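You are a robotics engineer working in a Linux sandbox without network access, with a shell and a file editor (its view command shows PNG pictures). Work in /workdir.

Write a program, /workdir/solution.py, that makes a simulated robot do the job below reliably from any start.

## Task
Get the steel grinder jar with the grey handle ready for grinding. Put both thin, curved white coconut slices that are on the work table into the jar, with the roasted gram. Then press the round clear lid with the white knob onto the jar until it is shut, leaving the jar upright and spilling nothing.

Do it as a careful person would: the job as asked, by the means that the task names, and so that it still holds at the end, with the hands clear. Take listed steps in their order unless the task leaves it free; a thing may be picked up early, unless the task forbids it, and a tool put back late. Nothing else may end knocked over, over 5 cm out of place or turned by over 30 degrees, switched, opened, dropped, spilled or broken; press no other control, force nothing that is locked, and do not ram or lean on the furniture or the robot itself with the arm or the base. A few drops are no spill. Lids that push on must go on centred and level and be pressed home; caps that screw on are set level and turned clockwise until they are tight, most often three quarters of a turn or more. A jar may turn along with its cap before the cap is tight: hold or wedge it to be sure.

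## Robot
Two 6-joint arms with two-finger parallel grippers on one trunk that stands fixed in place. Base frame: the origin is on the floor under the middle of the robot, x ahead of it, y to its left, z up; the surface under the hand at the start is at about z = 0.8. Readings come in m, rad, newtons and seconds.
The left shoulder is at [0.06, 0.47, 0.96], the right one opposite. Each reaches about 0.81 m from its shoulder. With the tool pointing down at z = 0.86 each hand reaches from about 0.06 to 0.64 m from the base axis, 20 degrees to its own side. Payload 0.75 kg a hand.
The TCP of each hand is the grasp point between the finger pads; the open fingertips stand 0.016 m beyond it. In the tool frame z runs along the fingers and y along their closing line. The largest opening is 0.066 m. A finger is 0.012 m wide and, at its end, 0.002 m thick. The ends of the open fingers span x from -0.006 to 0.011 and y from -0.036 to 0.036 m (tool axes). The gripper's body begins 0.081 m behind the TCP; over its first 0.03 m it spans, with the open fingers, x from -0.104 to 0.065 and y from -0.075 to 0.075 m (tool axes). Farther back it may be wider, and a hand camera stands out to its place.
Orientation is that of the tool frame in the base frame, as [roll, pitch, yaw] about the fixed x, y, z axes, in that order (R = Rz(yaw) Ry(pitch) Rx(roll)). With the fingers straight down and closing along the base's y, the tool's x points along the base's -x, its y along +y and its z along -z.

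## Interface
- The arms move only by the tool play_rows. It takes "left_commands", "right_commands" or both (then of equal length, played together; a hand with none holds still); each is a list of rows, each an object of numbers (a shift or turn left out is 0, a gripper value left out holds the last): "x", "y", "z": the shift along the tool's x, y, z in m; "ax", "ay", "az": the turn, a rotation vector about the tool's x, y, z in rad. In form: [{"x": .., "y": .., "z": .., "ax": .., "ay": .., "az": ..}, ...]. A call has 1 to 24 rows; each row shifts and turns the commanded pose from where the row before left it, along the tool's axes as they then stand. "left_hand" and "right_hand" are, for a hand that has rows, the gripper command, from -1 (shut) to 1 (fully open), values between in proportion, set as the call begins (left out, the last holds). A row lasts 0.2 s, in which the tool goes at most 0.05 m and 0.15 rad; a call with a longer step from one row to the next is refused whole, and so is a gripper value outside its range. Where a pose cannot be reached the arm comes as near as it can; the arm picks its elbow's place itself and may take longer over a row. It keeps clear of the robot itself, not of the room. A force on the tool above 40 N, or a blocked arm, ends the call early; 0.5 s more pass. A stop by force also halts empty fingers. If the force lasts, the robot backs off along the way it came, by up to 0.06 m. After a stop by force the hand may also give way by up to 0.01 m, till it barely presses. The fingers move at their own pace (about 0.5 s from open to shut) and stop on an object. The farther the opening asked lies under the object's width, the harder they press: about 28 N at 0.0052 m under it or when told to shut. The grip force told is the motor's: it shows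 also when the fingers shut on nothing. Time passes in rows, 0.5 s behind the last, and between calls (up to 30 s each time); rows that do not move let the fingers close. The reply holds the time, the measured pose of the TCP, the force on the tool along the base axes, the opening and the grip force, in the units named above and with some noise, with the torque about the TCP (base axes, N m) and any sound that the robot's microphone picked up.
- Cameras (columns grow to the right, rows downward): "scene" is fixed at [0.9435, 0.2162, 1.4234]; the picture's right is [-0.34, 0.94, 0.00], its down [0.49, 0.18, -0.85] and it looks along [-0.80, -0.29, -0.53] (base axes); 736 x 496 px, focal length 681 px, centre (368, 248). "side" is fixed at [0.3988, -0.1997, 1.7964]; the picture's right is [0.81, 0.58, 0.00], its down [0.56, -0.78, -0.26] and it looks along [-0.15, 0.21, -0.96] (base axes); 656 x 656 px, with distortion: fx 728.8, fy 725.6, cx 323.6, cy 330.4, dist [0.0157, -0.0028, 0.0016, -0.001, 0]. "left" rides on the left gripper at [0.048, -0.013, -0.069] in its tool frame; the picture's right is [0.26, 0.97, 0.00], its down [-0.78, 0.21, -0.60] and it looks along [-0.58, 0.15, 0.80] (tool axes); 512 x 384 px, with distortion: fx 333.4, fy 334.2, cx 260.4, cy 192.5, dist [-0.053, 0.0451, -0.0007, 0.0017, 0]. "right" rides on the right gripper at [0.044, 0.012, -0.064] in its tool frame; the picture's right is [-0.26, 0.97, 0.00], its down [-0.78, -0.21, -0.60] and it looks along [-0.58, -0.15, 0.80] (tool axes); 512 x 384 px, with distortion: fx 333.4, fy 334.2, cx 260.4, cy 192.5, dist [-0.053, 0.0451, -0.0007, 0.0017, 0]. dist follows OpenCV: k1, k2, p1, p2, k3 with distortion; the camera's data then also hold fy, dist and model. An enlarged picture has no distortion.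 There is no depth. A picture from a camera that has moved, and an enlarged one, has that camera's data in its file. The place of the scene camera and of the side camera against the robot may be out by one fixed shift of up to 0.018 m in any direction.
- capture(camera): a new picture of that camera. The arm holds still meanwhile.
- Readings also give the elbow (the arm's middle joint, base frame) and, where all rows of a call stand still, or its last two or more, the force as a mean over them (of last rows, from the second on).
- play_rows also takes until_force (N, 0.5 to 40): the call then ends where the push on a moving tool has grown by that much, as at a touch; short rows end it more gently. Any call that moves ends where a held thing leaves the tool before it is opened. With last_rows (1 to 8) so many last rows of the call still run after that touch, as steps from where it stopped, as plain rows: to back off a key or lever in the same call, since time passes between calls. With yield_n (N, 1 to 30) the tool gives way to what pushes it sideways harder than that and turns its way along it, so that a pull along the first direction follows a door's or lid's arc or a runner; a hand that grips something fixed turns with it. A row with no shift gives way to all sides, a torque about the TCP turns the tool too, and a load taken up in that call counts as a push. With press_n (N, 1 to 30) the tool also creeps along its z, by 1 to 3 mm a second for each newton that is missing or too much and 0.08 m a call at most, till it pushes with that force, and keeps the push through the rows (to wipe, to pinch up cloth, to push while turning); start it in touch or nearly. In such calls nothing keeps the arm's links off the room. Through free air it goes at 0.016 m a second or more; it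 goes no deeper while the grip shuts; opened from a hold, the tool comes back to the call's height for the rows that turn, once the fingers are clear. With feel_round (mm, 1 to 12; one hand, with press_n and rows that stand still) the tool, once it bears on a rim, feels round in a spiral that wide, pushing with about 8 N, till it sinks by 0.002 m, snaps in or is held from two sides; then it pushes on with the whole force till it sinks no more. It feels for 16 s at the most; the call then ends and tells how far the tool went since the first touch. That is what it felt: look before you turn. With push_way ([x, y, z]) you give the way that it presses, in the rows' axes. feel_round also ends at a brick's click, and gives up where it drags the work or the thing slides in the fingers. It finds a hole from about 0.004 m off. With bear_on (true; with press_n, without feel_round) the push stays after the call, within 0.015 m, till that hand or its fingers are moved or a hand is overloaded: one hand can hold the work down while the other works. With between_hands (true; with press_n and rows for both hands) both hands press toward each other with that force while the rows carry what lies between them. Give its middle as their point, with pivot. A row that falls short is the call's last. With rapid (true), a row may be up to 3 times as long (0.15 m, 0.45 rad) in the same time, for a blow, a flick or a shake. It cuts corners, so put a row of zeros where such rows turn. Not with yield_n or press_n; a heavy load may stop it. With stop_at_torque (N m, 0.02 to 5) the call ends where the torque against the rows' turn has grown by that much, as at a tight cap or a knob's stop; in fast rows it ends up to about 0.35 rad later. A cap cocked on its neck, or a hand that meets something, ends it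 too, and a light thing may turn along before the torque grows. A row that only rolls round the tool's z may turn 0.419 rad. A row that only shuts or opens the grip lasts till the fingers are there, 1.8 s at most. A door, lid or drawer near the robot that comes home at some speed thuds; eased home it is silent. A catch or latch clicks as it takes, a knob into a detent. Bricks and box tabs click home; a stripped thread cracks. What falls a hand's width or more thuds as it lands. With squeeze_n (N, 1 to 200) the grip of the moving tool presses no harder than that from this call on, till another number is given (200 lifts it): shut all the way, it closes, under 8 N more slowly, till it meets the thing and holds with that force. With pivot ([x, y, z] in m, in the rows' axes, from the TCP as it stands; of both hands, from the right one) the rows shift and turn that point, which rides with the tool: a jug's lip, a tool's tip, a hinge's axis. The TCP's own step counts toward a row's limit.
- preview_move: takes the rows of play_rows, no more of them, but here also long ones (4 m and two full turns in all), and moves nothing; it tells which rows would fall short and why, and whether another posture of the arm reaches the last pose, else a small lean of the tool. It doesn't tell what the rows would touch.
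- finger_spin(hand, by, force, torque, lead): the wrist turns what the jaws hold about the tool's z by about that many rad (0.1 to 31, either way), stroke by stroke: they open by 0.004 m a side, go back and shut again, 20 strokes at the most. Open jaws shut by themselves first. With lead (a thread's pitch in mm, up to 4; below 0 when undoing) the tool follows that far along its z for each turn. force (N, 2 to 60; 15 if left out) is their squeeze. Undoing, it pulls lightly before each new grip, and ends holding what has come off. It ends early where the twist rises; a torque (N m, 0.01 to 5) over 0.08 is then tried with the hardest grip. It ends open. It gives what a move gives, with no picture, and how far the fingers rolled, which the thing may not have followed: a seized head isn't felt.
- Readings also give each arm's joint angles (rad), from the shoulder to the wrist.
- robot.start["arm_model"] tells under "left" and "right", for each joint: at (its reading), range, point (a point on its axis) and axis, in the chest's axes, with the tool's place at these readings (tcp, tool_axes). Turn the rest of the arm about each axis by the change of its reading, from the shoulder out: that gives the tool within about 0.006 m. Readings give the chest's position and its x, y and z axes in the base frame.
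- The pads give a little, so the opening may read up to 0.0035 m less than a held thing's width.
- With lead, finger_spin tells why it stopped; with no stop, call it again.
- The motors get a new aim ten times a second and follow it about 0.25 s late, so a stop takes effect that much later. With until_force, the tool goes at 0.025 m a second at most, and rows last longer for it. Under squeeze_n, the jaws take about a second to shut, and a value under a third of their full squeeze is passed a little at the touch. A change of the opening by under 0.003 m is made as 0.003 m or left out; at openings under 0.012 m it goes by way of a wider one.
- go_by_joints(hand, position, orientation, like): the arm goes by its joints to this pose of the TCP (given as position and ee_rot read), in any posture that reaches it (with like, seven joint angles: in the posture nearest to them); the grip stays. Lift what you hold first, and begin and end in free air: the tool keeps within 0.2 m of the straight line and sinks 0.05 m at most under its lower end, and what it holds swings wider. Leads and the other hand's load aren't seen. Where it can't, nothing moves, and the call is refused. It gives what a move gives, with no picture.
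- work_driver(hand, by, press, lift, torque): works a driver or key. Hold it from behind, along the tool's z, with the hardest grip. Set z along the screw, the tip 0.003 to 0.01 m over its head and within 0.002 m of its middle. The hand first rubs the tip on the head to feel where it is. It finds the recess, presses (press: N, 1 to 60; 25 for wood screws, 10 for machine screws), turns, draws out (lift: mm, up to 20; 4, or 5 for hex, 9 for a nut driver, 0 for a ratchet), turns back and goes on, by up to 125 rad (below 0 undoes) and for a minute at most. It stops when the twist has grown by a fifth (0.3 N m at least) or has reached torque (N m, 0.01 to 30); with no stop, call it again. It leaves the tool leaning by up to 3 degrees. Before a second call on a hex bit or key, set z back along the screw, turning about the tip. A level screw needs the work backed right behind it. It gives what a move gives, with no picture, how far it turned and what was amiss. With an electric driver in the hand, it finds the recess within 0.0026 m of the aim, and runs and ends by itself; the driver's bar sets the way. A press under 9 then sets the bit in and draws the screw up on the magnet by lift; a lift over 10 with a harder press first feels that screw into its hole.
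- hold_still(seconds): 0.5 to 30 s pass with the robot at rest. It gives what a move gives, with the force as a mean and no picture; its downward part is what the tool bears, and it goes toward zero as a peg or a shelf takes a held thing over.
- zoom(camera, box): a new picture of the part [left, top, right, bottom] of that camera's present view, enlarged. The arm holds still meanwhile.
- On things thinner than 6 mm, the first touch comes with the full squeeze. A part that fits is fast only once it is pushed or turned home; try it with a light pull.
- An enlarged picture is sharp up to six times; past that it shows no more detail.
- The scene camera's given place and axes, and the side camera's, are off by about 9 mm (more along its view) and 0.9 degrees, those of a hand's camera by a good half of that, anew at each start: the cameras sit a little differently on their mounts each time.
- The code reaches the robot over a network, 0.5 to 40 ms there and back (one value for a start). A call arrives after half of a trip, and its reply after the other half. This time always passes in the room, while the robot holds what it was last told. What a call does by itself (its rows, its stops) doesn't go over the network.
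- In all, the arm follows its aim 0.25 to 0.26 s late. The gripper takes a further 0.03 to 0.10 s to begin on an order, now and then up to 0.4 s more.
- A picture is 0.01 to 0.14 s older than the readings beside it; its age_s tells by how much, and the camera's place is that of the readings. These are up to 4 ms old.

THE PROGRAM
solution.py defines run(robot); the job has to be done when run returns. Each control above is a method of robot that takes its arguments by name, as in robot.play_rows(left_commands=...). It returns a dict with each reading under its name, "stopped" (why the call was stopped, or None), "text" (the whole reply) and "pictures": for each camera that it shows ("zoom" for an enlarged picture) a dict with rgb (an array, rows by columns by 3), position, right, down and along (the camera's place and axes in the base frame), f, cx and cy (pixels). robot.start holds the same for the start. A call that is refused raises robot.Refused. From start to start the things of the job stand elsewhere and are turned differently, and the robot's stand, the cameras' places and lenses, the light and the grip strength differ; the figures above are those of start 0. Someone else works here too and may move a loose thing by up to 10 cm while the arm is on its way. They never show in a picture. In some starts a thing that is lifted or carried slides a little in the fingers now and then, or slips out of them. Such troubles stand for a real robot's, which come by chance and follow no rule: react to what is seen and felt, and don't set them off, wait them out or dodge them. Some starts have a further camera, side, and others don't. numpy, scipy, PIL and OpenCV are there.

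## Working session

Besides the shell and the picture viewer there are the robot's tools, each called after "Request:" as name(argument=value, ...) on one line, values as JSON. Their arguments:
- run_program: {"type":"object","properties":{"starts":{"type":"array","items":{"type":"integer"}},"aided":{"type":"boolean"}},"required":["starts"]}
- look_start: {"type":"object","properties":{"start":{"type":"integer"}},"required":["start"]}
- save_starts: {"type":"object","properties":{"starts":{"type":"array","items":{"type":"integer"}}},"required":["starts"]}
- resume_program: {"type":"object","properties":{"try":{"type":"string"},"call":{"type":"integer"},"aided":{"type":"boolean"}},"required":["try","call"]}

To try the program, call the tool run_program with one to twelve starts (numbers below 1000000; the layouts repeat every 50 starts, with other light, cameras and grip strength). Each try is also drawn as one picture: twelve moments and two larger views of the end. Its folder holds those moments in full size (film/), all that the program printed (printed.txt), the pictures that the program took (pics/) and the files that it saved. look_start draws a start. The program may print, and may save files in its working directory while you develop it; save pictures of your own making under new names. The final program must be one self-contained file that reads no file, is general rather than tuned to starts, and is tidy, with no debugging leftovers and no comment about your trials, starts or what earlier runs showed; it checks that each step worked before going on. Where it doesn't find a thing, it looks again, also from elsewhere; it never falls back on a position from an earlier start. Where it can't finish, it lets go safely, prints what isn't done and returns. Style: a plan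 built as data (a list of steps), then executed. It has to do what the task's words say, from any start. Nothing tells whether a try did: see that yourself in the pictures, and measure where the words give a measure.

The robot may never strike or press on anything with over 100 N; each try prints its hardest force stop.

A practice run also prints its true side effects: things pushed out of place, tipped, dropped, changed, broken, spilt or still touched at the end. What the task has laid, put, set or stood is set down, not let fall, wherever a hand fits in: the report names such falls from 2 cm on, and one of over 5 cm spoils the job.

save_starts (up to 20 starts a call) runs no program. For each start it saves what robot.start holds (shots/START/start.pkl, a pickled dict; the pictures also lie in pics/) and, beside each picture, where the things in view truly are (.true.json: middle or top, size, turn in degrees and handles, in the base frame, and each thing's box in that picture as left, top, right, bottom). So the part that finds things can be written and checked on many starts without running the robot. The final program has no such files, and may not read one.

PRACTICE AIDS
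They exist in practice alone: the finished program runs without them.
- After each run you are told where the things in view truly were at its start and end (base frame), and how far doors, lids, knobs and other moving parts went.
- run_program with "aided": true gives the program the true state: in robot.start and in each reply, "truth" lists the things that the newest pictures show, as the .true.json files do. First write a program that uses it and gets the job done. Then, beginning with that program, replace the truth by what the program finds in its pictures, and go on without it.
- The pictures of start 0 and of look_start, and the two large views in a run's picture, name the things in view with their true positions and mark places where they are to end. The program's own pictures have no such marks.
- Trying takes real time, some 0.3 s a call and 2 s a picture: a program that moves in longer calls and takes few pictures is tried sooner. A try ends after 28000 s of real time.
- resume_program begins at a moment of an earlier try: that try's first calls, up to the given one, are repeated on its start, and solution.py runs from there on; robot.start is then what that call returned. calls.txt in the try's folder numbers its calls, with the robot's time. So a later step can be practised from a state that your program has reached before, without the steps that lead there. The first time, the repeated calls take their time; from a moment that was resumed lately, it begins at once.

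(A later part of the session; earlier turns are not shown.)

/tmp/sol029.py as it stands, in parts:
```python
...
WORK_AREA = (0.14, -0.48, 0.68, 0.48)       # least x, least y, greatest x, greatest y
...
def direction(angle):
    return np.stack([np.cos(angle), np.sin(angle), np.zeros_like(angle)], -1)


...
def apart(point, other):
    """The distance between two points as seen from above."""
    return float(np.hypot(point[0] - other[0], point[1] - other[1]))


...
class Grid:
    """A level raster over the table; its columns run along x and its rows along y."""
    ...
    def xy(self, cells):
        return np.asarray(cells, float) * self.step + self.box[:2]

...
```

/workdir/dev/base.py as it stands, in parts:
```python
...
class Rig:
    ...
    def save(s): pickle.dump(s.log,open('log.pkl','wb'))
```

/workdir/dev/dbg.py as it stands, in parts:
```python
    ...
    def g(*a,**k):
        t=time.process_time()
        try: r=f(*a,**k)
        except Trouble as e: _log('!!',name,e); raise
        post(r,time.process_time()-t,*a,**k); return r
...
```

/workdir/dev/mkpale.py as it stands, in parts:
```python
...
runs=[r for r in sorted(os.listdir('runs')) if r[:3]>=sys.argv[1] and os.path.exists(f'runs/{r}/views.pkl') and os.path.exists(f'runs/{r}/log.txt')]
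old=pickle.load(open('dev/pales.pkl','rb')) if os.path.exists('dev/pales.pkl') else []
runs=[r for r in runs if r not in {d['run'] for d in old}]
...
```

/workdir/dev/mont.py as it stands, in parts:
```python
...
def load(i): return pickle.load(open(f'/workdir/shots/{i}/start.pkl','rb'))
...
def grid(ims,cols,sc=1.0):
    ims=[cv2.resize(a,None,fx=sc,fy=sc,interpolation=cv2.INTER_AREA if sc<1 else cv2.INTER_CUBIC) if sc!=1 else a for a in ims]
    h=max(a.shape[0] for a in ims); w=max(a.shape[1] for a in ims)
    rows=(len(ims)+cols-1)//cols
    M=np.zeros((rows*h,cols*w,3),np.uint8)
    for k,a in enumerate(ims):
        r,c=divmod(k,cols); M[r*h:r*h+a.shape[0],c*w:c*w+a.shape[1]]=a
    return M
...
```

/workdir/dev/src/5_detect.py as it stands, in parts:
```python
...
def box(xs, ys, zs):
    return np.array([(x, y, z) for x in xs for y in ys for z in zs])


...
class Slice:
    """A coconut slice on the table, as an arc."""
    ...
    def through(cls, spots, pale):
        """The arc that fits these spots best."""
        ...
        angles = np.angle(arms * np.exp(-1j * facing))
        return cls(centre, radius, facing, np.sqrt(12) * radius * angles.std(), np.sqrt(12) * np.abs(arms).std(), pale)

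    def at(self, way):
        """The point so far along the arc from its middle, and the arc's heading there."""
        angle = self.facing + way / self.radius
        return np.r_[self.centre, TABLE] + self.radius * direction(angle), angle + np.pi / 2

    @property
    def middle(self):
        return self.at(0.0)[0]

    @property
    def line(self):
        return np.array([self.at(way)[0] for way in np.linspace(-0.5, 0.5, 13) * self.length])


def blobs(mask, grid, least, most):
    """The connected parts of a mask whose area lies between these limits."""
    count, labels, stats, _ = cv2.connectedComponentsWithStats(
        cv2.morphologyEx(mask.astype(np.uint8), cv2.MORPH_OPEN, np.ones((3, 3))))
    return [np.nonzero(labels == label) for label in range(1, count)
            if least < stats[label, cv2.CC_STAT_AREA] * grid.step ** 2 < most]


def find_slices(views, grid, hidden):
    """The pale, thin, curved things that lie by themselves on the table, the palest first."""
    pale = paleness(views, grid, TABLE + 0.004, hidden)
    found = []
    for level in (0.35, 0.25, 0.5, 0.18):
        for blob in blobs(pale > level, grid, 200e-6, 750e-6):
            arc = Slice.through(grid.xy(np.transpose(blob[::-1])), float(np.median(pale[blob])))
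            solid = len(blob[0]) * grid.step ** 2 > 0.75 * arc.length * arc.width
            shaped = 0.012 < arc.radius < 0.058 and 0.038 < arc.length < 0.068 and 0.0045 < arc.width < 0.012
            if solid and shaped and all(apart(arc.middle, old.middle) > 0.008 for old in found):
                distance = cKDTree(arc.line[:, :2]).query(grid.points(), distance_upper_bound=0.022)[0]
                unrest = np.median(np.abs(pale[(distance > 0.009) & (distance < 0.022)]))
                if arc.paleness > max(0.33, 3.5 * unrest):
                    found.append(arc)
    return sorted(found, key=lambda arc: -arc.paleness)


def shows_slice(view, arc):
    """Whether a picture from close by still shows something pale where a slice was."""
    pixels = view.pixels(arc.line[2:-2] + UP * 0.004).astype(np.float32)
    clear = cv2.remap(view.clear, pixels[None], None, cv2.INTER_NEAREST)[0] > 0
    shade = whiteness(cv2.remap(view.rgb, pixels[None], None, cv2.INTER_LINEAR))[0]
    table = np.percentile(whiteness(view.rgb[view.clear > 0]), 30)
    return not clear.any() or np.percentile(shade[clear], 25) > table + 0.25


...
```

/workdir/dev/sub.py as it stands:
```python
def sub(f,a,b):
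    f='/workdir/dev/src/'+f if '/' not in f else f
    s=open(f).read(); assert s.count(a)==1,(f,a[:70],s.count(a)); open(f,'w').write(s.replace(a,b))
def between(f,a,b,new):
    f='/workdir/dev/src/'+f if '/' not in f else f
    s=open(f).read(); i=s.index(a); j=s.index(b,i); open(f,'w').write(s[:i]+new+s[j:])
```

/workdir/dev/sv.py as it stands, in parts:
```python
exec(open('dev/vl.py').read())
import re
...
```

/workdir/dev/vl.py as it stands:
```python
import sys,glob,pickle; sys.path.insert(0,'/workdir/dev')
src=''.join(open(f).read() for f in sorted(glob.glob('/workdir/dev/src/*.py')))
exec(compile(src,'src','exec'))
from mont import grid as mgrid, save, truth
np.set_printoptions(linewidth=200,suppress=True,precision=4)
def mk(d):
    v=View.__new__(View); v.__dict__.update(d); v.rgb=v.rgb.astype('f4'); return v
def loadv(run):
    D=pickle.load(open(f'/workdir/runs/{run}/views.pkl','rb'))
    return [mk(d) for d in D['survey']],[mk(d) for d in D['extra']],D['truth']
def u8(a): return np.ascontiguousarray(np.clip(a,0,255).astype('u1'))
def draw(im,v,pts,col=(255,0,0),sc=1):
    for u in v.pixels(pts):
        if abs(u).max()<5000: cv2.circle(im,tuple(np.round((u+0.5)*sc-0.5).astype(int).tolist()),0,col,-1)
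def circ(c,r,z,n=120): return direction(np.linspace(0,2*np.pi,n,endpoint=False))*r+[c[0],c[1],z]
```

```bash
cd /workdir && python3 - <<'E'
import sys; sys.path.insert(0,'dev')
from sub import *
between('5_detect.py','def find_slices(','def shows_slice','''def two_arcs(spots, pale):
    """The two arcs into which the spots of two slices that touch each other part best."""
    best = np.inf, []
    for angle in np.linspace(0, np.pi, 8, endpoint=False):
        way = spots @ direction(angle)[:2]
        first = way < np.median(way)
        for _ in range(8):
            arcs = [Slice.through(spots[part], pale) for part in (first, ~first)]
            distances = [cKDTree(arc.line[:, :2]).query(spots)[0] for arc in arcs]
            first = distances[0] < distances[1]
            if not 0.2 < first.mean() < 0.8:
                break
        else:
            best = min(best, (np.mean(np.min(distances, 0) ** 2), arcs), key=lambda each: each[0])
    return best[1]


def find_slices(pale, grid):
    """The pale, thin, curved things that lie on a calm stretch of the table, the likeliest first."""
    found = []
    for level in (0.35, 0.25, 0.5, 0.18):
        for blob in blobs(pale > level, grid, 200e-6, 1100e-6):
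            spots, shade = grid.xy(np.transpose(blob[::-1])), float(np.median(pale[blob]))
            ring = np.zeros(pale.shape, np.uint8)
            ring[blob] = 1
            distance = cv2.distanceTransform(1 - ring, cv2.DIST_L2, 3) * grid.step
            if shade < max(0.33, 3.5 * np.median(np.abs(pale[(distance > 0.005) & (distance < 0.018)]))):
                continue
            arcs, area = [Slice.through(spots, shade)], len(spots) * grid.step ** 2
            if not arcs[0].shaped and area > 520e-6:
                arcs = two_arcs(spots, shade)
            if all(arc.shaped for arc in arcs) and area > 0.75 * sum(arc.length * arc.width for arc in arcs):
                found += [arc for arc in arcs if all(apart(arc.middle, old.middle) > 0.008 for old in found)]
    return sorted(found, key=lambda arc: -arc.paleness)


''')
sub('5_detect.py','''    @property
    def middle(self):''','''    @property
    def shaped(self):
        return self.radius > 0.012 and 0.036 < self.length < 0.068 and 0.004 < self.width < 0.012

    @property
    def middle(self):''')
E
cat > dev/tdet.py <<'E'
exec(open('dev/vl.py').read())
import time
D=pickle.load(open('dev/pales.pkl','rb')); g=Grid(WORK_AREA,0.001); ims=[]; n=0
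for d in D:
    pale=d['pale'].astype('f8'); t=time.time(); F=find_slices(pale,g); dt=time.time()-t
    T=[(k,c,tl) for k,(c,tl) in d['tr'].items() if 0.795<c[2]<0.83 and c[0]>0.14]
    if not d['tr']: continue
    miss=[(k[-5:],c,tl) for k,c,tl in T if not any(apart(a.middle,c)<0.024 for a in F)]
    fp=[a for a in F if not any(apart(a.middle,c)<0.024 for _,c,_ in T)]
    n+=len(T)
    if miss or fp or len(F)!=len(T):
        print(d['run'],d['k'],'%.1fs'%dt,len(F),len(T),'miss',miss,'fp',[(a.middle[:2].round(3),np.round([a.radius*1e3,a.length*1e3,a.width*1e3,a.paleness],2)) for a in fp])
        for c in [m[1] for m in miss]+[a.middle for a in fp]:
            i,j=np.round((c[:2]-g.box[:2])/g.step).astype(int); P=np.pad(pale,60); im=u8(np.dstack([P[j:j+120,i:i+120]*300]*3))
            im=cv2.resize(im,None,fx=1.5,fy=1.5); cv2.putText(im,d['run'][:3]+d['run'][9:]+'/%d'%d['k'],(2,12),0,0.45,(0,255,0)); ims.append(im)
print(n)
if ims: save('/tmp/a.png',mgrid(ims[:48],8))
E
time python3 dev/tdet.py
```

```text
019_start0 0 1.2s 9 0 miss [] fp [(array([ 0.275, -0.12 ]), array([18.99, 47.41,  7.92,  0.68])), (array([0.368, 0.147]), array([51.83, 48.42,  5.75,  0.64])), (array([0.187, 0.462]), array([765.18,  41.21,  11.32,   0.57])), (array([0.446, 0.2  ]), array([55.68, 46.72,  4.52,  0.56])), (array([0.184, 0.455]), array([452.99,  57.99,   6.27,   0.51])), (array([ 0.482, -0.197]), array([37.81, 58.52,  8.47,  0.5 ])), (array([0.397, 0.249]), array([73.35, 42.91,  7.08,  0.45])), (array([ 0.607, -0.209]), array([1458.6 ,   61.26,    6.09,    0.4 ])), (array([ 0.33, -0.07]), array([270.34,  49.22,   6.14,   0.33]))]
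019_start2 0 2.2s 6 1 miss [] fp [(array([ 0.426, -0.154]), array([37.02, 54.82,  8.42,  0.75])), (array([0.185, 0.454]), array([279.71,  57.69,   6.6 ,   0.58])), (array([0.192, 0.46 ]), array([826.88,  43.87,   6.67,   0.58])), (array([ 0.563, -0.433]), array([95.59, 40.26,  5.39,  0.5 ])), (array([ 0.593, -0.428]), array([114.05,  60.09,   5.77,   0.43]))]
019_start2 1 0.7s 2 1 miss [] fp [(array([ 0.607, -0.263]), array([515.11,  36.75,   6.03,   0.54]))]
019_start2 2 0.7s 2 1 miss [] fp [(array([ 0.568, -0.432]), array([176.77,  37.89,   6.46,   0.57]))]
020_start0 0 0.8s 6 2 miss [] fp [(array([0.187, 0.462]), array([493.17,  40.29,  11.55,   0.58])), (array([0.183, 0.451]), array([397.32,  66.03,   6.33,   0.48])), (array([ 0.605, -0.214]), array([1686.53,   52.07,    6.2 ,    0.39])), (array([ 0.33, -0.07]), array([226.74,  48.51,   6.08,   0.33]))]
028_start0 0 0.8s 5 2 miss [] fp [(array([0.187, 0.462]), array([619.29,  40.19,  11.59,   0.58])), (array([0.184, 0.45 ]), array([544.77,  66.02,   6.42,   0.46])), (array([ 0.606, -0.212]), array([2779.18,   50.78,    6.05,    0.4 ]))]
029_start1 0 1.2s 6 2 miss [('0.052', array([ 0.4  , -0.121,  0.803]), '15')] fp [(array([ 0.402, -0.022]), array([41.53, 55.22,  9.96,  0.75])), (array([ 0.183, -0.43 ]), array([242.34,  39.54,   6.54,   0.43])), (array([ 0.19, -0.43]), array([92.74, 40.31,  6.5 ,  0.43])), (array([0.189, 0.462]), array([314.4 ,  42.16,   7.69,   0.35])), (array([ 0.332, -0.02 ]), array([375.67,  55.16,   6.07,   0.33]))]
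029_start1 1 0.8s 4 1 miss [] fp [(array([ 0.182, -0.432]), array([800.17,  41.91,   7.18,   0.4 ])), (array([ 0.19 , -0.432]), array([85.5 , 40.17,  7.34,  0.4 ])), (array([ 0.332, -0.021]), array([358.37,  53.77,   6.03,   0.34]))]
029_start5 1 0.7s 3 2 miss [] fp [(array([ 0.655, -0.16 ]), array([4144.  ,   52.88,    8.28,    0.44]))]
029_start5 2 0.2s 4 2 miss [] fp [(array([ 0.654, -0.163]), array([12988.68,    48.2 ,     8.33,     0.42])), (array([ 0.657, -0.155]), array([1049.56,   67.02,   11.14,    0.37]))]
029_start5 3 0.1s 3 2 miss [] fp [(array([ 0.655, -0.159]), array([45263.79,    56.89,     8.33,     0.44]))]
029_start5 4 0.7s 3 2 miss [] fp [(array([ 0.654, -0.162]), array([1179.88,   48.35,    8.16,    0.42]))]
029_start5 5 0.2s 3 2 miss [] fp [(array([ 0.654, -0.161]), array([1529.86,   51.12,    7.75,    0.4 ]))]
029_start5 6 0.1s 3 2 miss [] fp [(array([ 0.656, -0.159]), array([722.35,  59.4 ,   9.54,   0.35]))]
030_start1 0 1.1s 6 2 miss [('0.052', array([ 0.4  , -0.121,  0.803]), '15')] fp [(array([ 0.402, -0.022]), array([41.53, 55.22,  9.96,  0.75])), (array([ 0.183, -0.43 ]), array([242.34,  39.54,   6.54,   0.43])), (array([ 0.19, -0.43]), array([92.74, 40.31,  6.5 ,  0.43])), (array([0.189, 0.462]), array([314.4 ,  42.16,   7.69,   0.35])), (array([ 0.332, -0.02 ]), array([375.67,  55.16,   6.07,   0.33]))]
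031_start4 0 0.4s 3 1 miss [] fp [(array([ 0.249, -0.148]), array([18.8 , 48.28,  7.18,  0.67])), (array([ 0.6  , -0.211]), array([447.39,  41.59,   6.33,   0.55]))]
031_start4 1 0.8s 2 1 miss [] fp [(array([ 0.554, -0.384]), array([169.77,  39.09,   6.26,   0.54]))]
031_start5 0 0.1s 2 2 miss [('0.043', array([ 0.416, -0.023,  0.801]), '172')] fp [(array([ 0.428, -0.163]), array([18.73, 47.99,  8.31,  0.79]))]
031_start5 1 1.0s 3 2 miss [] fp [(array([ 0.656, -0.159]), array([739.41,  56.07,   9.29,   0.34]))]
031_start5 2 1.2s 4 2 miss [] fp [(array([ 0.587, -0.345]), array([104.54,  49.65,   5.02,   0.49])), (array([ 0.656, -0.159]), array([10613.88,    48.48,     8.14,     0.42]))]
031_start5 3 0.9s 1 2 miss [('0.052', array([ 0.485, -0.087,  0.803]), '32'), ('0.043', array([ 0.502, -0.093,  0.805]), '166')] fp [(array([ 0.655, -0.162]), array([922.08,  45.9 ,   8.09,   0.4 ]))]
031_start5 4 1.0s 3 2 miss [] fp [(array([ 0.656, -0.16 ]), array([1643.81,   52.15,    8.59,    0.44]))]
031_start5 5 1.4s 4 2 miss [] fp [(array([ 0.656, -0.158]), array([1861.68,   52.35,    8.66,    0.44])), (array([ 0.268, -0.418]), array([48.23, 36.  ,  9.09,  0.34]))]
031_start5 6 1.9s 2 2 miss [('0.043', array([ 0.502, -0.093,  0.805]), '166')] fp [(array([ 0.656, -0.159]), array([2508.97,   55.55,    8.36,    0.43]))]
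031_start7 0 1.3s 3 1 miss [] fp [(array([ 0.363, -0.282]), array([35.67, 54.12,  8.54,  0.72])), (array([ 0.564, -0.441]), array([204.85,  39.83,   8.8 ,   0.61]))]
031_start7 1 1.4s 2 1 miss [] fp [(array([ 0.605, -0.263]), array([570.58,  48.97,   6.86,   0.57]))]
032_start0 0 1.2s 6 2 miss [] fp [(array([0.187, 0.463]), array([308.07,  38.54,  11.37,   0.56])), (array([0.184, 0.452]), array([495.11,  62.91,   6.3 ,   0.47])), (array([ 0.604, -0.213]), array([642.1 ,  50.03,   7.16,   0.41])), (array([ 0.33, -0.07]), array([279.65,  48.53,   6.26,   0.33]))]
032_start11 0 2.2s 8 2 miss [] fp [(array([ 0.522, -0.408]), array([84.73, 56.05,  6.54,  0.54])), (array([ 0.563, -0.383]), array([169.78,  37.53,   6.61,   0.54])), (array([0.182, 0.458]), array([5164.75,   49.36,    6.81,    0.48])), (array([0.19 , 0.462]), array([336.07,  39.88,   7.24,   0.48])), (array([ 0.185, -0.427]), array([685.09,  45.74,   7.4 ,   0.36])), (array([ 0.193, -0.428]), array([140.62,  45.07,   7.48,   0.36]))]
032_start12 0 1.3s 4 2 miss [] fp [(array([ 0.552, -0.338]), array([173.3 ,  39.61,   5.3 ,   0.7 ])), (array([0.186, 0.464]), array([207.3 ,  36.58,  11.68,   0.52]))]
032_start13 0 1.3s 6 2 miss [] fp [(array([ 0.561, -0.388]), array([121.48,  42.81,   6.2 ,   0.57])), (array([0.188, 0.454]), array([2880.31,   57.46,    6.33,    0.5 ])), (array([0.195, 0.461]), array([334.34,  43.17,   6.88,   0.5 ])), (array([ 0.329, -0.069]), array([360.5 ,  49.81,   5.9 ,   0.33]))]
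032_start18 0 0.5s 5 2 miss [] fp [(array([ 0.613, -0.207]), array([643.98,  51.54,   6.2 ,   0.56])), (array([0.19, 0.46]), array([411.36,  46.35,  10.55,   0.54])), (array([ 0.337, -0.065]), array([257.08,  51.17,   6.15,   0.35]))]
032_start3 0 0.9s 3 2 miss [] fp [(array([ 0.658, -0.195]), array([3415.19,   60.42,    8.39,    0.51]))]
032_start5 0 0.1s 3 2 miss [] fp [(array([ 0.586, -0.343]), array([96.4 , 44.11,  5.37,  0.58]))]
032_start6 0 0.9s 3 2 miss [] fp [(array([ 0.653, -0.206]), array([530.2 ,  63.32,   8.23,   0.43]))]
032_start8 0 0.5s 3 2 miss [] fp [(array([0.66 , 0.473]), array([408.07,  40.35,   7.48,   0.73]))]
032_start9 0 0.9s 3 2 miss [] fp [(array([ 0.657, -0.162]), array([739.26,  57.25,   9.26,   0.49]))]
033_start0 0 1.2s 6 2 miss [] fp [(array([0.187, 0.463]), array([824.78,  38.84,  11.29,   0.59])), (array([0.183, 0.452]), array([434.61,  63.4 ,   6.32,   0.48])), (array([ 0.604, -0.214]), array([911.39,  48.7 ,   6.58,   0.39])), (array([ 0.33, -0.07]), array([235.61,  49.04,   6.15,   0.34]))]
033_start0 1 0.5s 4 2 miss [] fp [(array([0.186, 0.464]), array([743.16,  36.17,   9.79,   0.58])), (array([ 0.33 , -0.071]), array([234.6 ,  48.73,   6.11,   0.34]))]
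033_start0 2 2.0s 4 2 miss [] fp [(array([0.184, 0.458]), array([373.24,  47.47,   6.14,   0.56])), (array([0.191, 0.462]), array([383.05,  39.26,   6.55,   0.56])), (array([ 0.33 , -0.071]), array([286.61,  49.45,   6.08,   0.34]))]
033_start0 4 0.9s 3 2 miss [] fp [(array([ 0.602, -0.218]), array([976.84,  39.69,   8.7 ,   0.42]))]
033_start10 0 2.2s 7 2 miss [] fp [(array([ 0.513, -0.406]), array([63.92, 59.24,  5.93,  0.54])), (array([ 0.559, -0.378]), array([127.3 ,  50.62,   6.5 ,   0.54])), (array([ 0.323, -0.063]), array([338.66,  52.7 ,   6.39,   0.35])), (array([0.174, 0.461]), array([1043.93,   42.8 ,    8.45,    0.34])), (array([0.183, 0.463]), array([105.98,  36.9 ,   8.63,   0.34]))]
033_start10 1 0.5s 4 2 miss [] fp [(array([ 0.598, -0.207]), array([922.97,  46.34,   7.45,   0.6 ])), (array([ 0.323, -0.063]), array([267.95,  51.07,   6.43,   0.35]))]
033_start10 2 0.5s 5 2 miss [] fp [(array([ 0.559, -0.38 ]), array([143.48,  46.89,   5.72,   0.59])), (array([ 0.661, -0.411]), array([179.83,  41.64,   6.47,   0.34])), (array([ 0.323, -0.063]), array([494.49,  52.44,   5.72,   0.33]))]
033_start10 3 0.5s 4 2 miss [] fp [(array([ 0.597, -0.21 ]), array([380.12,  40.48,   7.51,   0.58])), (array([ 0.323, -0.063]), array([294.66,  50.69,   6.35,   0.35]))]
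033_start10 4 0.5s 5 2 miss [] fp [(array([ 0.553, -0.38 ]), array([177.21,  36.42,   5.89,   0.63])), (array([ 0.598, -0.209]), array([1211.28,   41.45,    7.23,    0.58])), (array([ 0.323, -0.063]), array([279.6 ,  51.15,   6.34,   0.35]))]
033_start12 0 1.3s 4 2 miss [] fp [(array([0.185, 0.464]), array([25179.29,    37.7 ,    10.6 ,     0.53])), (array([ 0.642, -0.471]), array([40.43, 37.88,  7.02,  0.37]))]
033_start12 1 1.6s 5 2 miss [] fp [(array([ 0.547, -0.339]), array([103.19,  57.06,   4.8 ,   0.7 ])), (array([ 0.63 , -0.032]), array([38.39, 51.32,  8.45,  0.33])), (array([ 0.626, -0.026]), array([92.31, 51.73,  8.77,  0.33]))]
033_start12 2 0.5s 3 2 miss [] fp [(array([ 0.601, -0.165]), array([3931.01,   52.54,    6.08,    0.55])), (array([ 0.327, -0.021]), array([416.56,  52.62,   5.57,   0.34]))]
033_start12 4 1.2s 2 2 miss [] fp [(array([ 0.544, -0.34 ]), array([95.68, 58.14,  5.12,  0.69]))]
033_start13 0 1.3s 6 2 miss [] fp [(array([ 0.557, -0.389]), array([226.43,  37.35,   6.7 ,   0.58])), (array([0.187, 0.454]), array([436.09,  56.14,   6.51,   0.51])), (array([0.194, 0.46 ]), array([1022.5 ,   44.96,    6.97,    0.51])), (array([ 0.329, -0.069]), array([410.11,  49.81,   5.89,   0.33]))]
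033_start13 1 1.3s 6 2 miss [] fp [(array([ 0.602, -0.218]), array([2783.29,   40.07,    6.03,    0.54])), (array([0.187, 0.456]), array([393.04,  53.91,   6.52,   0.49])), (array([0.194, 0.461]), array([843.1 ,  41.88,   6.88,   0.49])), (array([ 0.329, -0.07 ]), array([334.93,  48.44,   6.05,   0.33]))]
033_start13 2 1.6s 8 2 miss [] fp [(array([ 0.602, -0.219]), array([1433.84,   38.53,    6.89,    0.57])), (array([ 0.559, -0.388]), array([119.56,  40.67,   6.1 ,   0.56])), (array([0.188, 0.461]), array([2525.59,   42.38,    6.71,    0.51])), (array([0.195, 0.463]), array([220.99,  37.65,   6.8 ,   0.51])), (array([0.187, 0.452]), array([1986.3 ,   60.15,    7.23,    0.48])), (array([ 0.329, -0.07 ]), array([341.83,  48.51,   6.09,   0.33]))]
033_start13 3 1.3s 6 2 miss [] fp [(array([ 0.602, -0.219]), array([382.11,  38.61,   6.5 ,   0.57])), (array([0.187, 0.456]), array([260.55,  52.78,   6.86,   0.47])), (array([0.194, 0.46 ]), array([989.36,  43.09,   7.15,   0.47])), (array([ 0.329, -0.07 ]), array([339.55,  48.2 ,   6.08,   0.33]))]
033_start13 4 1.6s 6 2 miss [] fp [(array([ 0.558, -0.388]), array([129.62,  44.03,   6.26,   0.59])), (array([ 0.603, -0.217]), array([567.21,  42.42,   6.67,   0.56])), (array([0.188, 0.458]), array([576.74,  48.56,   6.58,   0.51])), (array([0.195, 0.463]), array([264.55,  37.65,   6.72,   0.51]))]
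033_start14 0 0.5s 3 2 miss [] fp [(array([ 0.527, -0.397]), array([101.62,  49.74,   5.51,   0.49]))]
033_start14 1 1.2s 5 2 miss [] fp [(array([0.183, 0.462]), array([8966.7 ,   40.57,   11.95,    0.57])), (array([ 0.551, -0.388]), array([113.14,  37.3 ,   6.61,   0.53])), (array([0.18 , 0.454]), array([306.38,  58.54,   6.88,   0.47]))]
033_start14 2 1.9s 5 2 miss [] fp [(array([0.181, 0.457]), array([512.83,  50.66,   6.66,   0.55])), (array([0.188, 0.462]), array([525.14,  40.18,   7.04,   0.55])), (array([ 0.54 , -0.391]), array([94.06, 62.78,  6.07,  0.48]))]
033_start14 3 1.5s 4 2 miss [] fp [(array([0.181, 0.456]), array([423.51,  53.65,   6.75,   0.52])), (array([0.188, 0.461]), array([1679.22,   43.28,    7.07,    0.52]))]
033_start14 4 1.8s 5 2 miss [] fp [(array([ 0.538, -0.392]), array([87.64, 62.95,  6.33,  0.49])), (array([0.181, 0.456]), array([278.03,  52.61,   6.85,   0.46])), (array([0.189, 0.46 ]), array([274.21,  42.61,   7.11,   0.46]))]
033_start18 0 0.5s 5 2 miss [] fp [(array([0.189, 0.464]), array([258.51,  36.81,  10.49,   0.59])), (array([ 0.614, -0.209]), array([985.7 ,  45.16,   6.43,   0.56])), (array([ 0.337, -0.065]), array([300.28,  51.09,   6.39,   0.34]))]
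033_start18 1 1.4s 4 2 miss [('0.052', array([ 0.25 , -0.102,  0.805]), '68'), ('0.043', array([ 0.25 , -0.109,  0.803]), '7')] fp [(array([ 0.553, -0.388]), array([79.83, 57.99,  5.22,  0.61])), (array([ 0.614, -0.208]), array([791.8 ,  45.61,   6.58,   0.56])), (array([0.189, 0.458]), array([1504.15,   51.05,   10.81,    0.49])), (array([ 0.337, -0.064]), array([287.75,  51.44,   6.69,   0.35]))]
033_start18 2 1.6s 4 2 miss [('0.052', array([ 0.25 , -0.102,  0.805]), '68'), ('0.043', array([ 0.25 , -0.109,  0.803]), '7')] fp [(array([0.189, 0.46 ]), array([2662.4 ,   46.32,    9.28,    0.63])), (array([ 0.57 , -0.383]), array([159.41,  36.36,   6.24,   0.63])), (array([ 0.615, -0.206]), array([911.44,  53.71,   6.15,   0.56])), (array([ 0.337, -0.065]), array([509.82,  51.31,   5.85,   0.34]))]
033_start18 3 0.7s 3 2 miss [('0.052', array([ 0.25 , -0.102,  0.805]), '68'), ('0.043', array([ 0.25 , -0.109,  0.803]), '7')] fp [(array([ 0.614, -0.208]), array([20257.71,    54.52,     6.81,     0.56])), (array([ 0.337, -0.066]), array([286.98,  52.83,   6.72,   0.37])), (array([ 0.142, -0.068]), array([1016.16,   65.39,    4.59,    0.35]))]
033_start18 4 1.2s 3 2 miss [('0.052', array([ 0.25 , -0.102,  0.805]), '68'), ('0.043', array([ 0.25 , -0.109,  0.803]), '7')] fp [(array([ 0.552, -0.389]), array([84.73, 64.95,  5.38,  0.62])), (array([ 0.614, -0.209]), array([794.02,  44.69,   6.21,   0.55])), (array([ 0.337, -0.064]), array([331.13,  51.99,   6.71,   0.35]))]
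033_start3 0 1.0s 3 2 miss [] fp [(array([ 0.656, -0.201]), array([748.55,  40.05,   6.47,   0.57]))]
033_start3 1 0.9s 3 1 miss [] fp [(array([ 0.591, -0.386]), array([95.82, 63.2 ,  5.28,  0.56])), (array([ 0.658, -0.196]), array([901.48,  46.24,   5.32,   0.54]))]
033_start3 2 0.9s 2 1 miss [] fp [(array([ 0.658, -0.196]), array([10128.93,    58.84,     8.21,     0.51]))]
033_start3 3 0.4s 2 1 miss [] fp [(array([ 0.657, -0.197]), array([739.24,  59.61,   8.84,   0.5 ]))]
033_start3 4 0.9s 3 1 miss [] fp [(array([ 0.591, -0.386]), array([92.77, 57.48,  5.31,  0.55])), (array([ 0.657, -0.197]), array([6236.6 ,   47.42,    5.76,    0.54]))]
033_start6 0 0.7s 3 2 miss [] fp [(array([ 0.655, -0.205]), array([19459.51,    61.94,     7.45,     0.43]))]
033_start6 1 0.4s 3 2 miss [] fp [(array([ 0.654, -0.206]), array([22700.25,    58.18,     7.37,     0.43]))]
033_start6 2 0.7s 2 1 miss [] fp [(array([ 0.655, -0.205]), array([1360.08,   60.85,    7.51,    0.42]))]
033_start6 3 0.4s 2 1 miss [] fp [(array([ 0.654, -0.206]), array([709.46,  59.19,   7.06,   0.4 ]))]
033_start6 4 0.7s 2 1 miss [] fp [(array([ 0.652, -0.211]), array([667.15,  58.29,   8.88,   0.47]))]
033_start8 0 0.5s 5 2 miss [] fp [(array([0.66 , 0.473]), array([616.3 ,  39.89,   7.27,   0.69])), (array([ 0.654, -0.262]), array([691.76,  43.26,   7.1 ,   0.42])), (array([ 0.671, -0.207]), array([4367.22,   67.15,    7.3 ,    0.33]))]
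033_start8 1 1.2s 4 2 miss [] fp [(array([0.662, 0.474]), array([272.07,  36.21,   6.98,   0.7 ])), (array([ 0.657, -0.254]), array([636.56,  59.7 ,   7.09,   0.42]))]
033_start8 2 1.0s 4 2 miss [] fp [(array([0.66 , 0.474]), array([677.1 ,  38.19,   6.8 ,   0.68])), (array([ 0.657, -0.254]), array([3139.1 ,   60.44,    7.67,    0.45]))]
033_start8 3 1.2s 3 2 miss [] fp [(array([ 0.657, -0.255]), array([1207.51,   59.93,    7.58,    0.45]))]
033_start8 4 0.9s 3 2 miss [] fp [(array([ 0.657, -0.254]), array([1232.5 ,   59.84,    7.39,    0.45]))]
033_start9 0 0.5s 3 2 miss [] fp [(array([ 0.657, -0.162]), array([965.75,  56.39,   9.28,   0.5 ]))]
033_start9 1 0.4s 2 1 miss [] fp [(array([ 0.657, -0.161]), array([575.28,  59.58,   9.08,   0.49]))]
033_start9 2 0.7s 2 0 miss [] fp [(array([ 0.655, -0.166]), array([472.56,  39.07,   5.35,   0.54])), (array([ 0.658, -0.159]), array([4688.49,   62.43,    8.83,    0.49]))]
033_start9 3 0.7s 1 0 miss [] fp [(array([ 0.658, -0.16 ]), array([2334.7 ,   61.26,    9.05,    0.49]))]
033_start9 4 0.4s 1 0 miss [] fp [(array([ 0.657, -0.162]), array([8138.54,   58.19,    9.17,    0.49]))]
034_start0 0 1.0s 6 2 miss [] fp [(array([0.187, 0.463]), array([376.11,  37.87,  11.37,   0.6 ])), (array([0.184, 0.451]), array([658.34,  63.66,   6.35,   0.48])), (array([ 0.606, -0.211]), array([868.91,  56.8 ,   6.7 ,   0.41])), (array([ 0.33, -0.07]), array([323.31,  48.28,   6.04,   0.34]))]
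034_start0 1 0.4s 4 2 miss [] fp [(array([0.187, 0.463]), array([653.88,  37.96,  10.  ,   0.58])), (array([ 0.33, -0.07]), array([233.09,  47.71,   6.19,   0.33]))]
034_start0 2 1.5s 6 2 miss [] fp [(array([0.185, 0.459]), array([472.87,  47.87,   6.33,   0.55])), (array([0.191, 0.462]), array([496.2 ,  39.22,   6.6 ,   0.55])), (array([0.184, 0.449]), array([619.32,  67.41,   7.09,   0.47])), (array([ 0.33, -0.07]), array([254.55,  48.67,   6.22,   0.33]))]
034_start0 3 1.2s 6 2 miss [] fp [(array([ 0.552, -0.387]), array([73.94, 53.07,  6.16,  0.44])), (array([0.184, 0.455]), array([373.76,  55.1 ,   7.05,   0.43])), (array([0.192, 0.458]), array([683.81,  47.11,   7.41,   0.43])), (array([ 0.33, -0.07]), array([227.27,  48.24,   6.27,   0.33]))]
034_start0 4 0.9s 7 2 miss [] fp [(array([0.184, 0.455]), array([342.72,  55.43,   6.98,   0.43])), (array([0.192, 0.459]), array([962.94,  46.72,   7.32,   0.43])), (array([ 0.636, -0.146]), array([68.26, 60.96,  6.09,  0.42])), (array([ 0.605, -0.214]), array([3183.76,   46.16,    8.03,    0.42])), (array([ 0.33, -0.07]), array([295.15,  48.28,   6.05,   0.34]))]
034_start0 5 0.9s 5 2 miss [] fp [(array([0.184, 0.451]), array([767.74,  65.33,   8.05,   0.37])), (array([0.193, 0.456]), array([1245.16,   52.24,    8.23,    0.37])), (array([ 0.33, -0.07]), array([299.01,  48.53,   6.12,   0.33]))]
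034_start11 0 1.7s 6 2 miss [] fp [(array([ 0.523, -0.408]), array([74.56, 45.34,  7.23,  0.55])), (array([ 0.562, -0.383]), array([166.55,  42.98,   6.29,   0.55])), (array([0.182, 0.459]), array([715.37,  48.21,   6.89,   0.48])), (array([0.189, 0.463]), array([320.22,  38.93,   7.24,   0.48]))]
034_start11 1 0.8s 4 2 miss [] fp [(array([ 0.606, -0.213]), array([311.4 ,  36.78,   5.86,   0.54])), (array([0.185, 0.462]), array([596.17,  44.18,  11.93,   0.48]))]
034_start11 2 1.6s 5 2 miss [] fp [(array([ 0.561, -0.384]), array([133.07,  36.48,   6.28,   0.54])), (array([0.183, 0.461]), array([477.84,  42.63,   7.2 ,   0.52])), (array([0.191, 0.462]), array([146.01,  40.31,   7.35,   0.52]))]
034_start11 3 1.6s 6 2 miss [] fp [(array([0.183, 0.46 ]), array([304.15,  43.64,   6.97,   0.54])), (array([0.19 , 0.463]), array([229.51,  36.45,   7.1 ,   0.54])), (array([ 0.605, -0.214]), array([5399.14,   38.24,    5.71,    0.53])), (array([0.182, 0.452]), array([1567.93,   63.74,    7.52,    0.47]))]
034_start11 4 1.5s 5 2 miss [] fp [(array([ 0.562, -0.384]), array([218.38,  36.58,   6.6 ,   0.6 ])), (array([0.182, 0.455]), array([433.84,  57.02,   7.29,   0.49])), (array([0.19, 0.46]), array([3824.55,   44.96,    7.45,    0.49]))]
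034_start11 5 1.2s 6 2 miss [] fp [(array([ 0.563, -0.383]), array([100.51,  44.46,   6.04,   0.56])), (array([ 0.607, -0.211]), array([419.49,  43.62,   5.96,   0.55])), (array([0.182, 0.456]), array([464.7 ,  52.63,   7.71,   0.43])), (array([0.191, 0.459]), array([414.09,  46.17,   7.88,   0.43]))]
034_start13 0 1.4s 7 2 miss [] fp [(array([ 0.559, -0.388]), array([125.32,  45.37,   6.28,   0.55])), (array([0.187, 0.455]), array([4699.98,   55.44,    6.62,    0.49])), (array([0.194, 0.46 ]), array([387.14,  44.96,   6.97,   0.49])), (array([ 0.529, -0.403]), array([198.83,  50.65,   5.7 ,   0.46])), (array([ 0.329, -0.07 ]), array([330.34,  50.7 ,   5.84,   0.33]))]
034_start13 1 1.2s 7 2 miss [] fp [(array([ 0.557, -0.389]), array([186.27,  36.74,   6.22,   0.59])), (array([ 0.602, -0.217]), array([412.51,  39.2 ,   5.9 ,   0.54])), (array([0.187, 0.456]), array([282.24,  52.61,   6.64,   0.49])), (array([0.194, 0.46 ]), array([2187.74,   42.65,    6.86,    0.49])), (array([ 0.329, -0.07 ]), array([375.99,  50.3 ,   5.8 ,   0.33]))]
034_start13 2 1.2s 6 2 miss [] fp [(array([ 0.601, -0.22 ]), array([304.18,  37.43,   6.63,   0.55])), (array([0.187, 0.456]), array([296.15,  53.04,   6.76,   0.53])), (array([0.195, 0.46 ]), array([611.86,  42.59,   7.18,   0.53])), (array([ 0.329, -0.07 ]), array([323.98,  49.54,   5.8 ,   0.34]))]
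034_start13 3 1.2s 6 2 miss [] fp [(array([ 0.603, -0.217]), array([2095.61,   46.15,    6.9 ,    0.58])), (array([0.187, 0.456]), array([293.49,  51.77,   7.35,   0.49])), (array([0.195, 0.46 ]), array([1521.55,   43.9 ,    7.47,    0.49])), (array([ 0.329, -0.07 ]), array([288.67,  49.46,   6.09,   0.34]))]
034_start13 4 1.6s 6 2 miss [] fp [(array([ 0.554, -0.389]), array([111.35,  36.14,   6.24,   0.57])), (array([0.187, 0.456]), array([383.47,  51.28,   7.06,   0.46])), (array([0.195, 0.46 ]), array([643.62,  43.45,   7.54,   0.46])), (array([ 0.329, -0.065]), array([111.94,  36.77,   6.  ,   0.33]))]
034_start18 0 0.5s 5 2 miss [] fp [(array([0.19 , 0.464]), array([407.05,  37.13,  10.36,   0.59])), (array([ 0.613, -0.209]), array([682.2 ,  45.35,   6.46,   0.56])), (array([ 0.337, -0.065]), array([332.79,  51.35,   6.34,   0.34]))]
034_start18 1 0.8s 5 2 miss [] fp [(array([0.189, 0.464]), array([887.82,  36.37,   9.61,   0.6 ])), (array([ 0.614, -0.207]), array([800.41,  48.34,   6.85,   0.58])), (array([ 0.337, -0.064]), array([349.36,  51.73,   6.77,   0.35]))]
034_start18 2 0.8s 6 2 miss [] fp [(array([0.19 , 0.462]), array([291.41,  42.08,  10.66,   0.59])), (array([ 0.615, -0.205]), array([421.03,  55.03,   6.63,   0.57])), (array([ 0.549, -0.391]), array([87.67, 65.43,  6.36,  0.52])), (array([ 0.337, -0.064]), array([350.23,  51.74,   6.53,   0.35]))]
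034_start18 3 1.2s 6 2 miss [] fp [(array([0.19 , 0.462]), array([564.87,  41.3 ,  11.24,   0.59])), (array([ 0.55, -0.39]), array([85.12, 60.62,  5.11,  0.57])), (array([ 0.614, -0.206]), array([407.95,  53.75,   6.24,   0.55])), (array([ 0.337, -0.064]), array([404.48,  51.55,   6.65,   0.35]))]
034_start18 4 0.9s 6 2 miss [] fp [(array([ 0.613, -0.209]), array([439.74,  44.52,   6.37,   0.56])), (array([0.19 , 0.458]), array([732.34,  50.71,  10.68,   0.55])), (array([ 0.337, -0.064]), array([338.16,  51.8 ,   6.59,   0.35])), (array([ 0.142, -0.016]), array([501.04,  63.94,   4.32,   0.33]))]
034_start18 5 1.5s 7 2 miss [] fp [(array([ 0.552, -0.389]), array([84.3 , 62.42,  5.44,  0.59])), (array([ 0.613, -0.209]), array([441.28,  44.7 ,   6.55,   0.57])), (array([0.19 , 0.461]), array([574.81,  43.41,  11.07,   0.57])), (array([ 0.557, -0.379]), array([38.63, 44.24,  7.48,  0.49])), (array([ 0.337, -0.064]), array([342.05,  51.73,   6.51,   0.35]))]
034_start3 0 1.2s 3 2 miss [] fp [(array([ 0.655, -0.203]), array([522.42,  38.96,   6.16,   0.57]))]
034_start3 1 1.1s 4 2 miss [] fp [(array([ 0.658, -0.195]), array([1897.33,   47.85,    6.09,    0.56])), (array([ 0.273, -0.462]), array([61.47, 36.61,  7.73,  0.34]))]
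034_start3 2 1.1s 4 2 miss [] fp [(array([ 0.657, -0.198]), array([6736.55,   49.08,    5.65,    0.54])), (array([ 0.273, -0.462]), array([49.87, 36.47,  7.86,  0.33]))]
034_start3 3 1.1s 3 2 miss [] fp [(array([ 0.659, -0.194]), array([767.35,  40.67,   5.29,   0.54]))]
034_start3 4 1.1s 4 2 miss [] fp [(array([ 0.656, -0.2  ]), array([1092.07,   40.05,    5.71,    0.55])), (array([ 0.591, -0.386]), array([98.01, 60.64,  5.27,  0.54]))]
034_start6 0 0.8s 3 2 miss [] fp [(array([ 0.654, -0.207]), array([669.3 ,  58.9 ,   8.2 ,   0.44]))]
034_start6 1 0.4s 3 2 miss [] fp [(array([ 0.656, -0.206]), array([661.87,  60.72,   6.62,   0.42]))]
034_start6 2 0.5s 3 2 miss [] fp [(array([ 0.655, -0.207]), array([807.99,  56.43,   7.16,   0.43]))]
034_start6 3 0.5s 3 2 miss [] fp [(array([ 0.656, -0.204]), array([978.46,  57.34,   7.27,   0.41]))]
034_start6 4 0.5s 3 2 miss [] fp [(array([ 0.656, -0.205]), array([1921.79,   58.05,    7.44,    0.42]))]
034_start6 5 0.4s 3 2 miss [] fp [(array([ 0.658, -0.202]), array([264.49,  48.58,   5.51,   0.4 ]))]
034_start8 0 0.5s 4 2 miss [] fp [(array([0.66 , 0.473]), array([312.46,  40.79,   7.25,   0.68])), (array([ 0.654, -0.261]), array([1605.75,   40.66,    7.37,    0.44]))]
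034_start8 1 1.3s 4 2 miss [] fp [(array([0.661, 0.474]), array([292.45,  37.13,   6.58,   0.65])), (array([ 0.656, -0.255]), array([1171.52,   59.46,    7.44,    0.44]))]
034_start8 2 0.1s 3 2 miss [] fp [(array([ 0.655, -0.259]), array([3480.89,   44.13,    6.69,    0.41]))]
034_start8 3 0.1s 4 2 miss [] fp [(array([ 0.568, -0.46 ]), array([56.39, 46.65,  4.8 ,  0.55])), (array([ 0.378, -0.113]), array([632.83,  52.92,   6.37,   0.35]))]
034_start8 4 1.2s 4 2 miss [] fp [(array([ 0.616, -0.433]), array([129.62,  41.52,   5.52,   0.77])), (array([ 0.658, -0.251]), array([557.75,  64.08,   8.03,   0.35]))]
034_start8 6 0.1s 4 2 miss [] fp [(array([ 0.656, -0.255]), array([872.24,  46.43,   6.83,   0.42])), (array([ 0.378, -0.114]), array([551.48,  53.63,   6.22,   0.35]))]
034_start9 0 0.9s 3 2 miss [] fp [(array([ 0.657, -0.161]), array([874.34,  55.75,   9.32,   0.5 ]))]
034_start9 1 0.5s 3 2 miss [] fp [(array([ 0.657, -0.16 ]), array([4235.6 ,   64.71,    8.72,    0.46]))]
034_start9 2 0.8s 3 2 miss [] fp [(array([ 0.659, -0.157]), array([7368.02,   66.25,    8.62,    0.48]))]
034_start9 3 0.8s 3 2 miss [] fp [(array([ 0.658, -0.161]), array([983.11,  59.49,   8.55,   0.48]))]
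034_start9 4 0.5s 3 2 miss [] fp [(array([ 0.657, -0.161]), array([4344.45,   58.49,    9.17,    0.49]))]
034_start9 5 0.8s 3 2 miss [] fp [(array([ 0.659, -0.156]), array([1275.26,   67.91,    8.72,    0.49]))]
035_start0 0 1.1s 6 2 miss [] fp [(array([0.187, 0.463]), array([681.76,  38.72,  11.4 ,   0.58])), (array([0.184, 0.452]), array([524.46,  63.46,   6.26,   0.47])), (array([ 0.604, -0.216]), array([379.2 ,  44.6 ,   6.71,   0.39])), (array([ 0.33, -0.07]), array([245.36,  48.68,   6.13,   0.33]))]
035_start11 0 1.4s 4 2 miss [] fp [(array([0.182, 0.459]), array([574.79,  47.73,   6.92,   0.48])), (array([0.19 , 0.464]), array([279.55,  37.5 ,   7.33,   0.48]))]
035_start13 0 1.2s 6 2 miss [] fp [(array([ 0.558, -0.389]), array([128.87,  39.49,   6.67,   0.56])), (array([0.188, 0.455]), array([2512.89,   56.  ,    6.64,    0.5 ])), (array([0.195, 0.46 ]), array([513.51,  43.81,   6.76,   0.5 ])), (array([ 0.329, -0.069]), array([389.59,  49.43,   5.9 ,   0.34]))]
035_start18 0 0.8s 5 2 miss [] fp [(array([ 0.613, -0.208]), array([1325.33,   48.9 ,    6.45,    0.56])), (array([0.189, 0.46 ]), array([1048.14,   46.52,   11.23,    0.56])), (array([ 0.337, -0.065]), array([305.8 ,  50.8 ,   6.25,   0.35]))]
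035_start3 0 1.1s 3 2 miss [] fp [(array([ 0.656, -0.201]), array([1865.47,   40.01,    6.31,    0.57]))]
035_start6 0 0.8s 3 2 miss [] fp [(array([ 0.654, -0.205]), array([361.32,  63.29,   8.18,   0.44]))]
035_start8 0 0.4s 4 2 miss [] fp [(array([0.661, 0.474]), array([1611.13,   38.76,    7.01,    0.69])), (array([ 0.653, -0.263]), array([566.28,  36.39,   7.35,   0.43]))]
035_start9 0 0.5s 3 2 miss [] fp [(array([ 0.658, -0.161]), array([551.43,  56.61,   9.18,   0.49]))]
260
real	2m15.168s
user	2m15.274s
sys	0m0.353s
```

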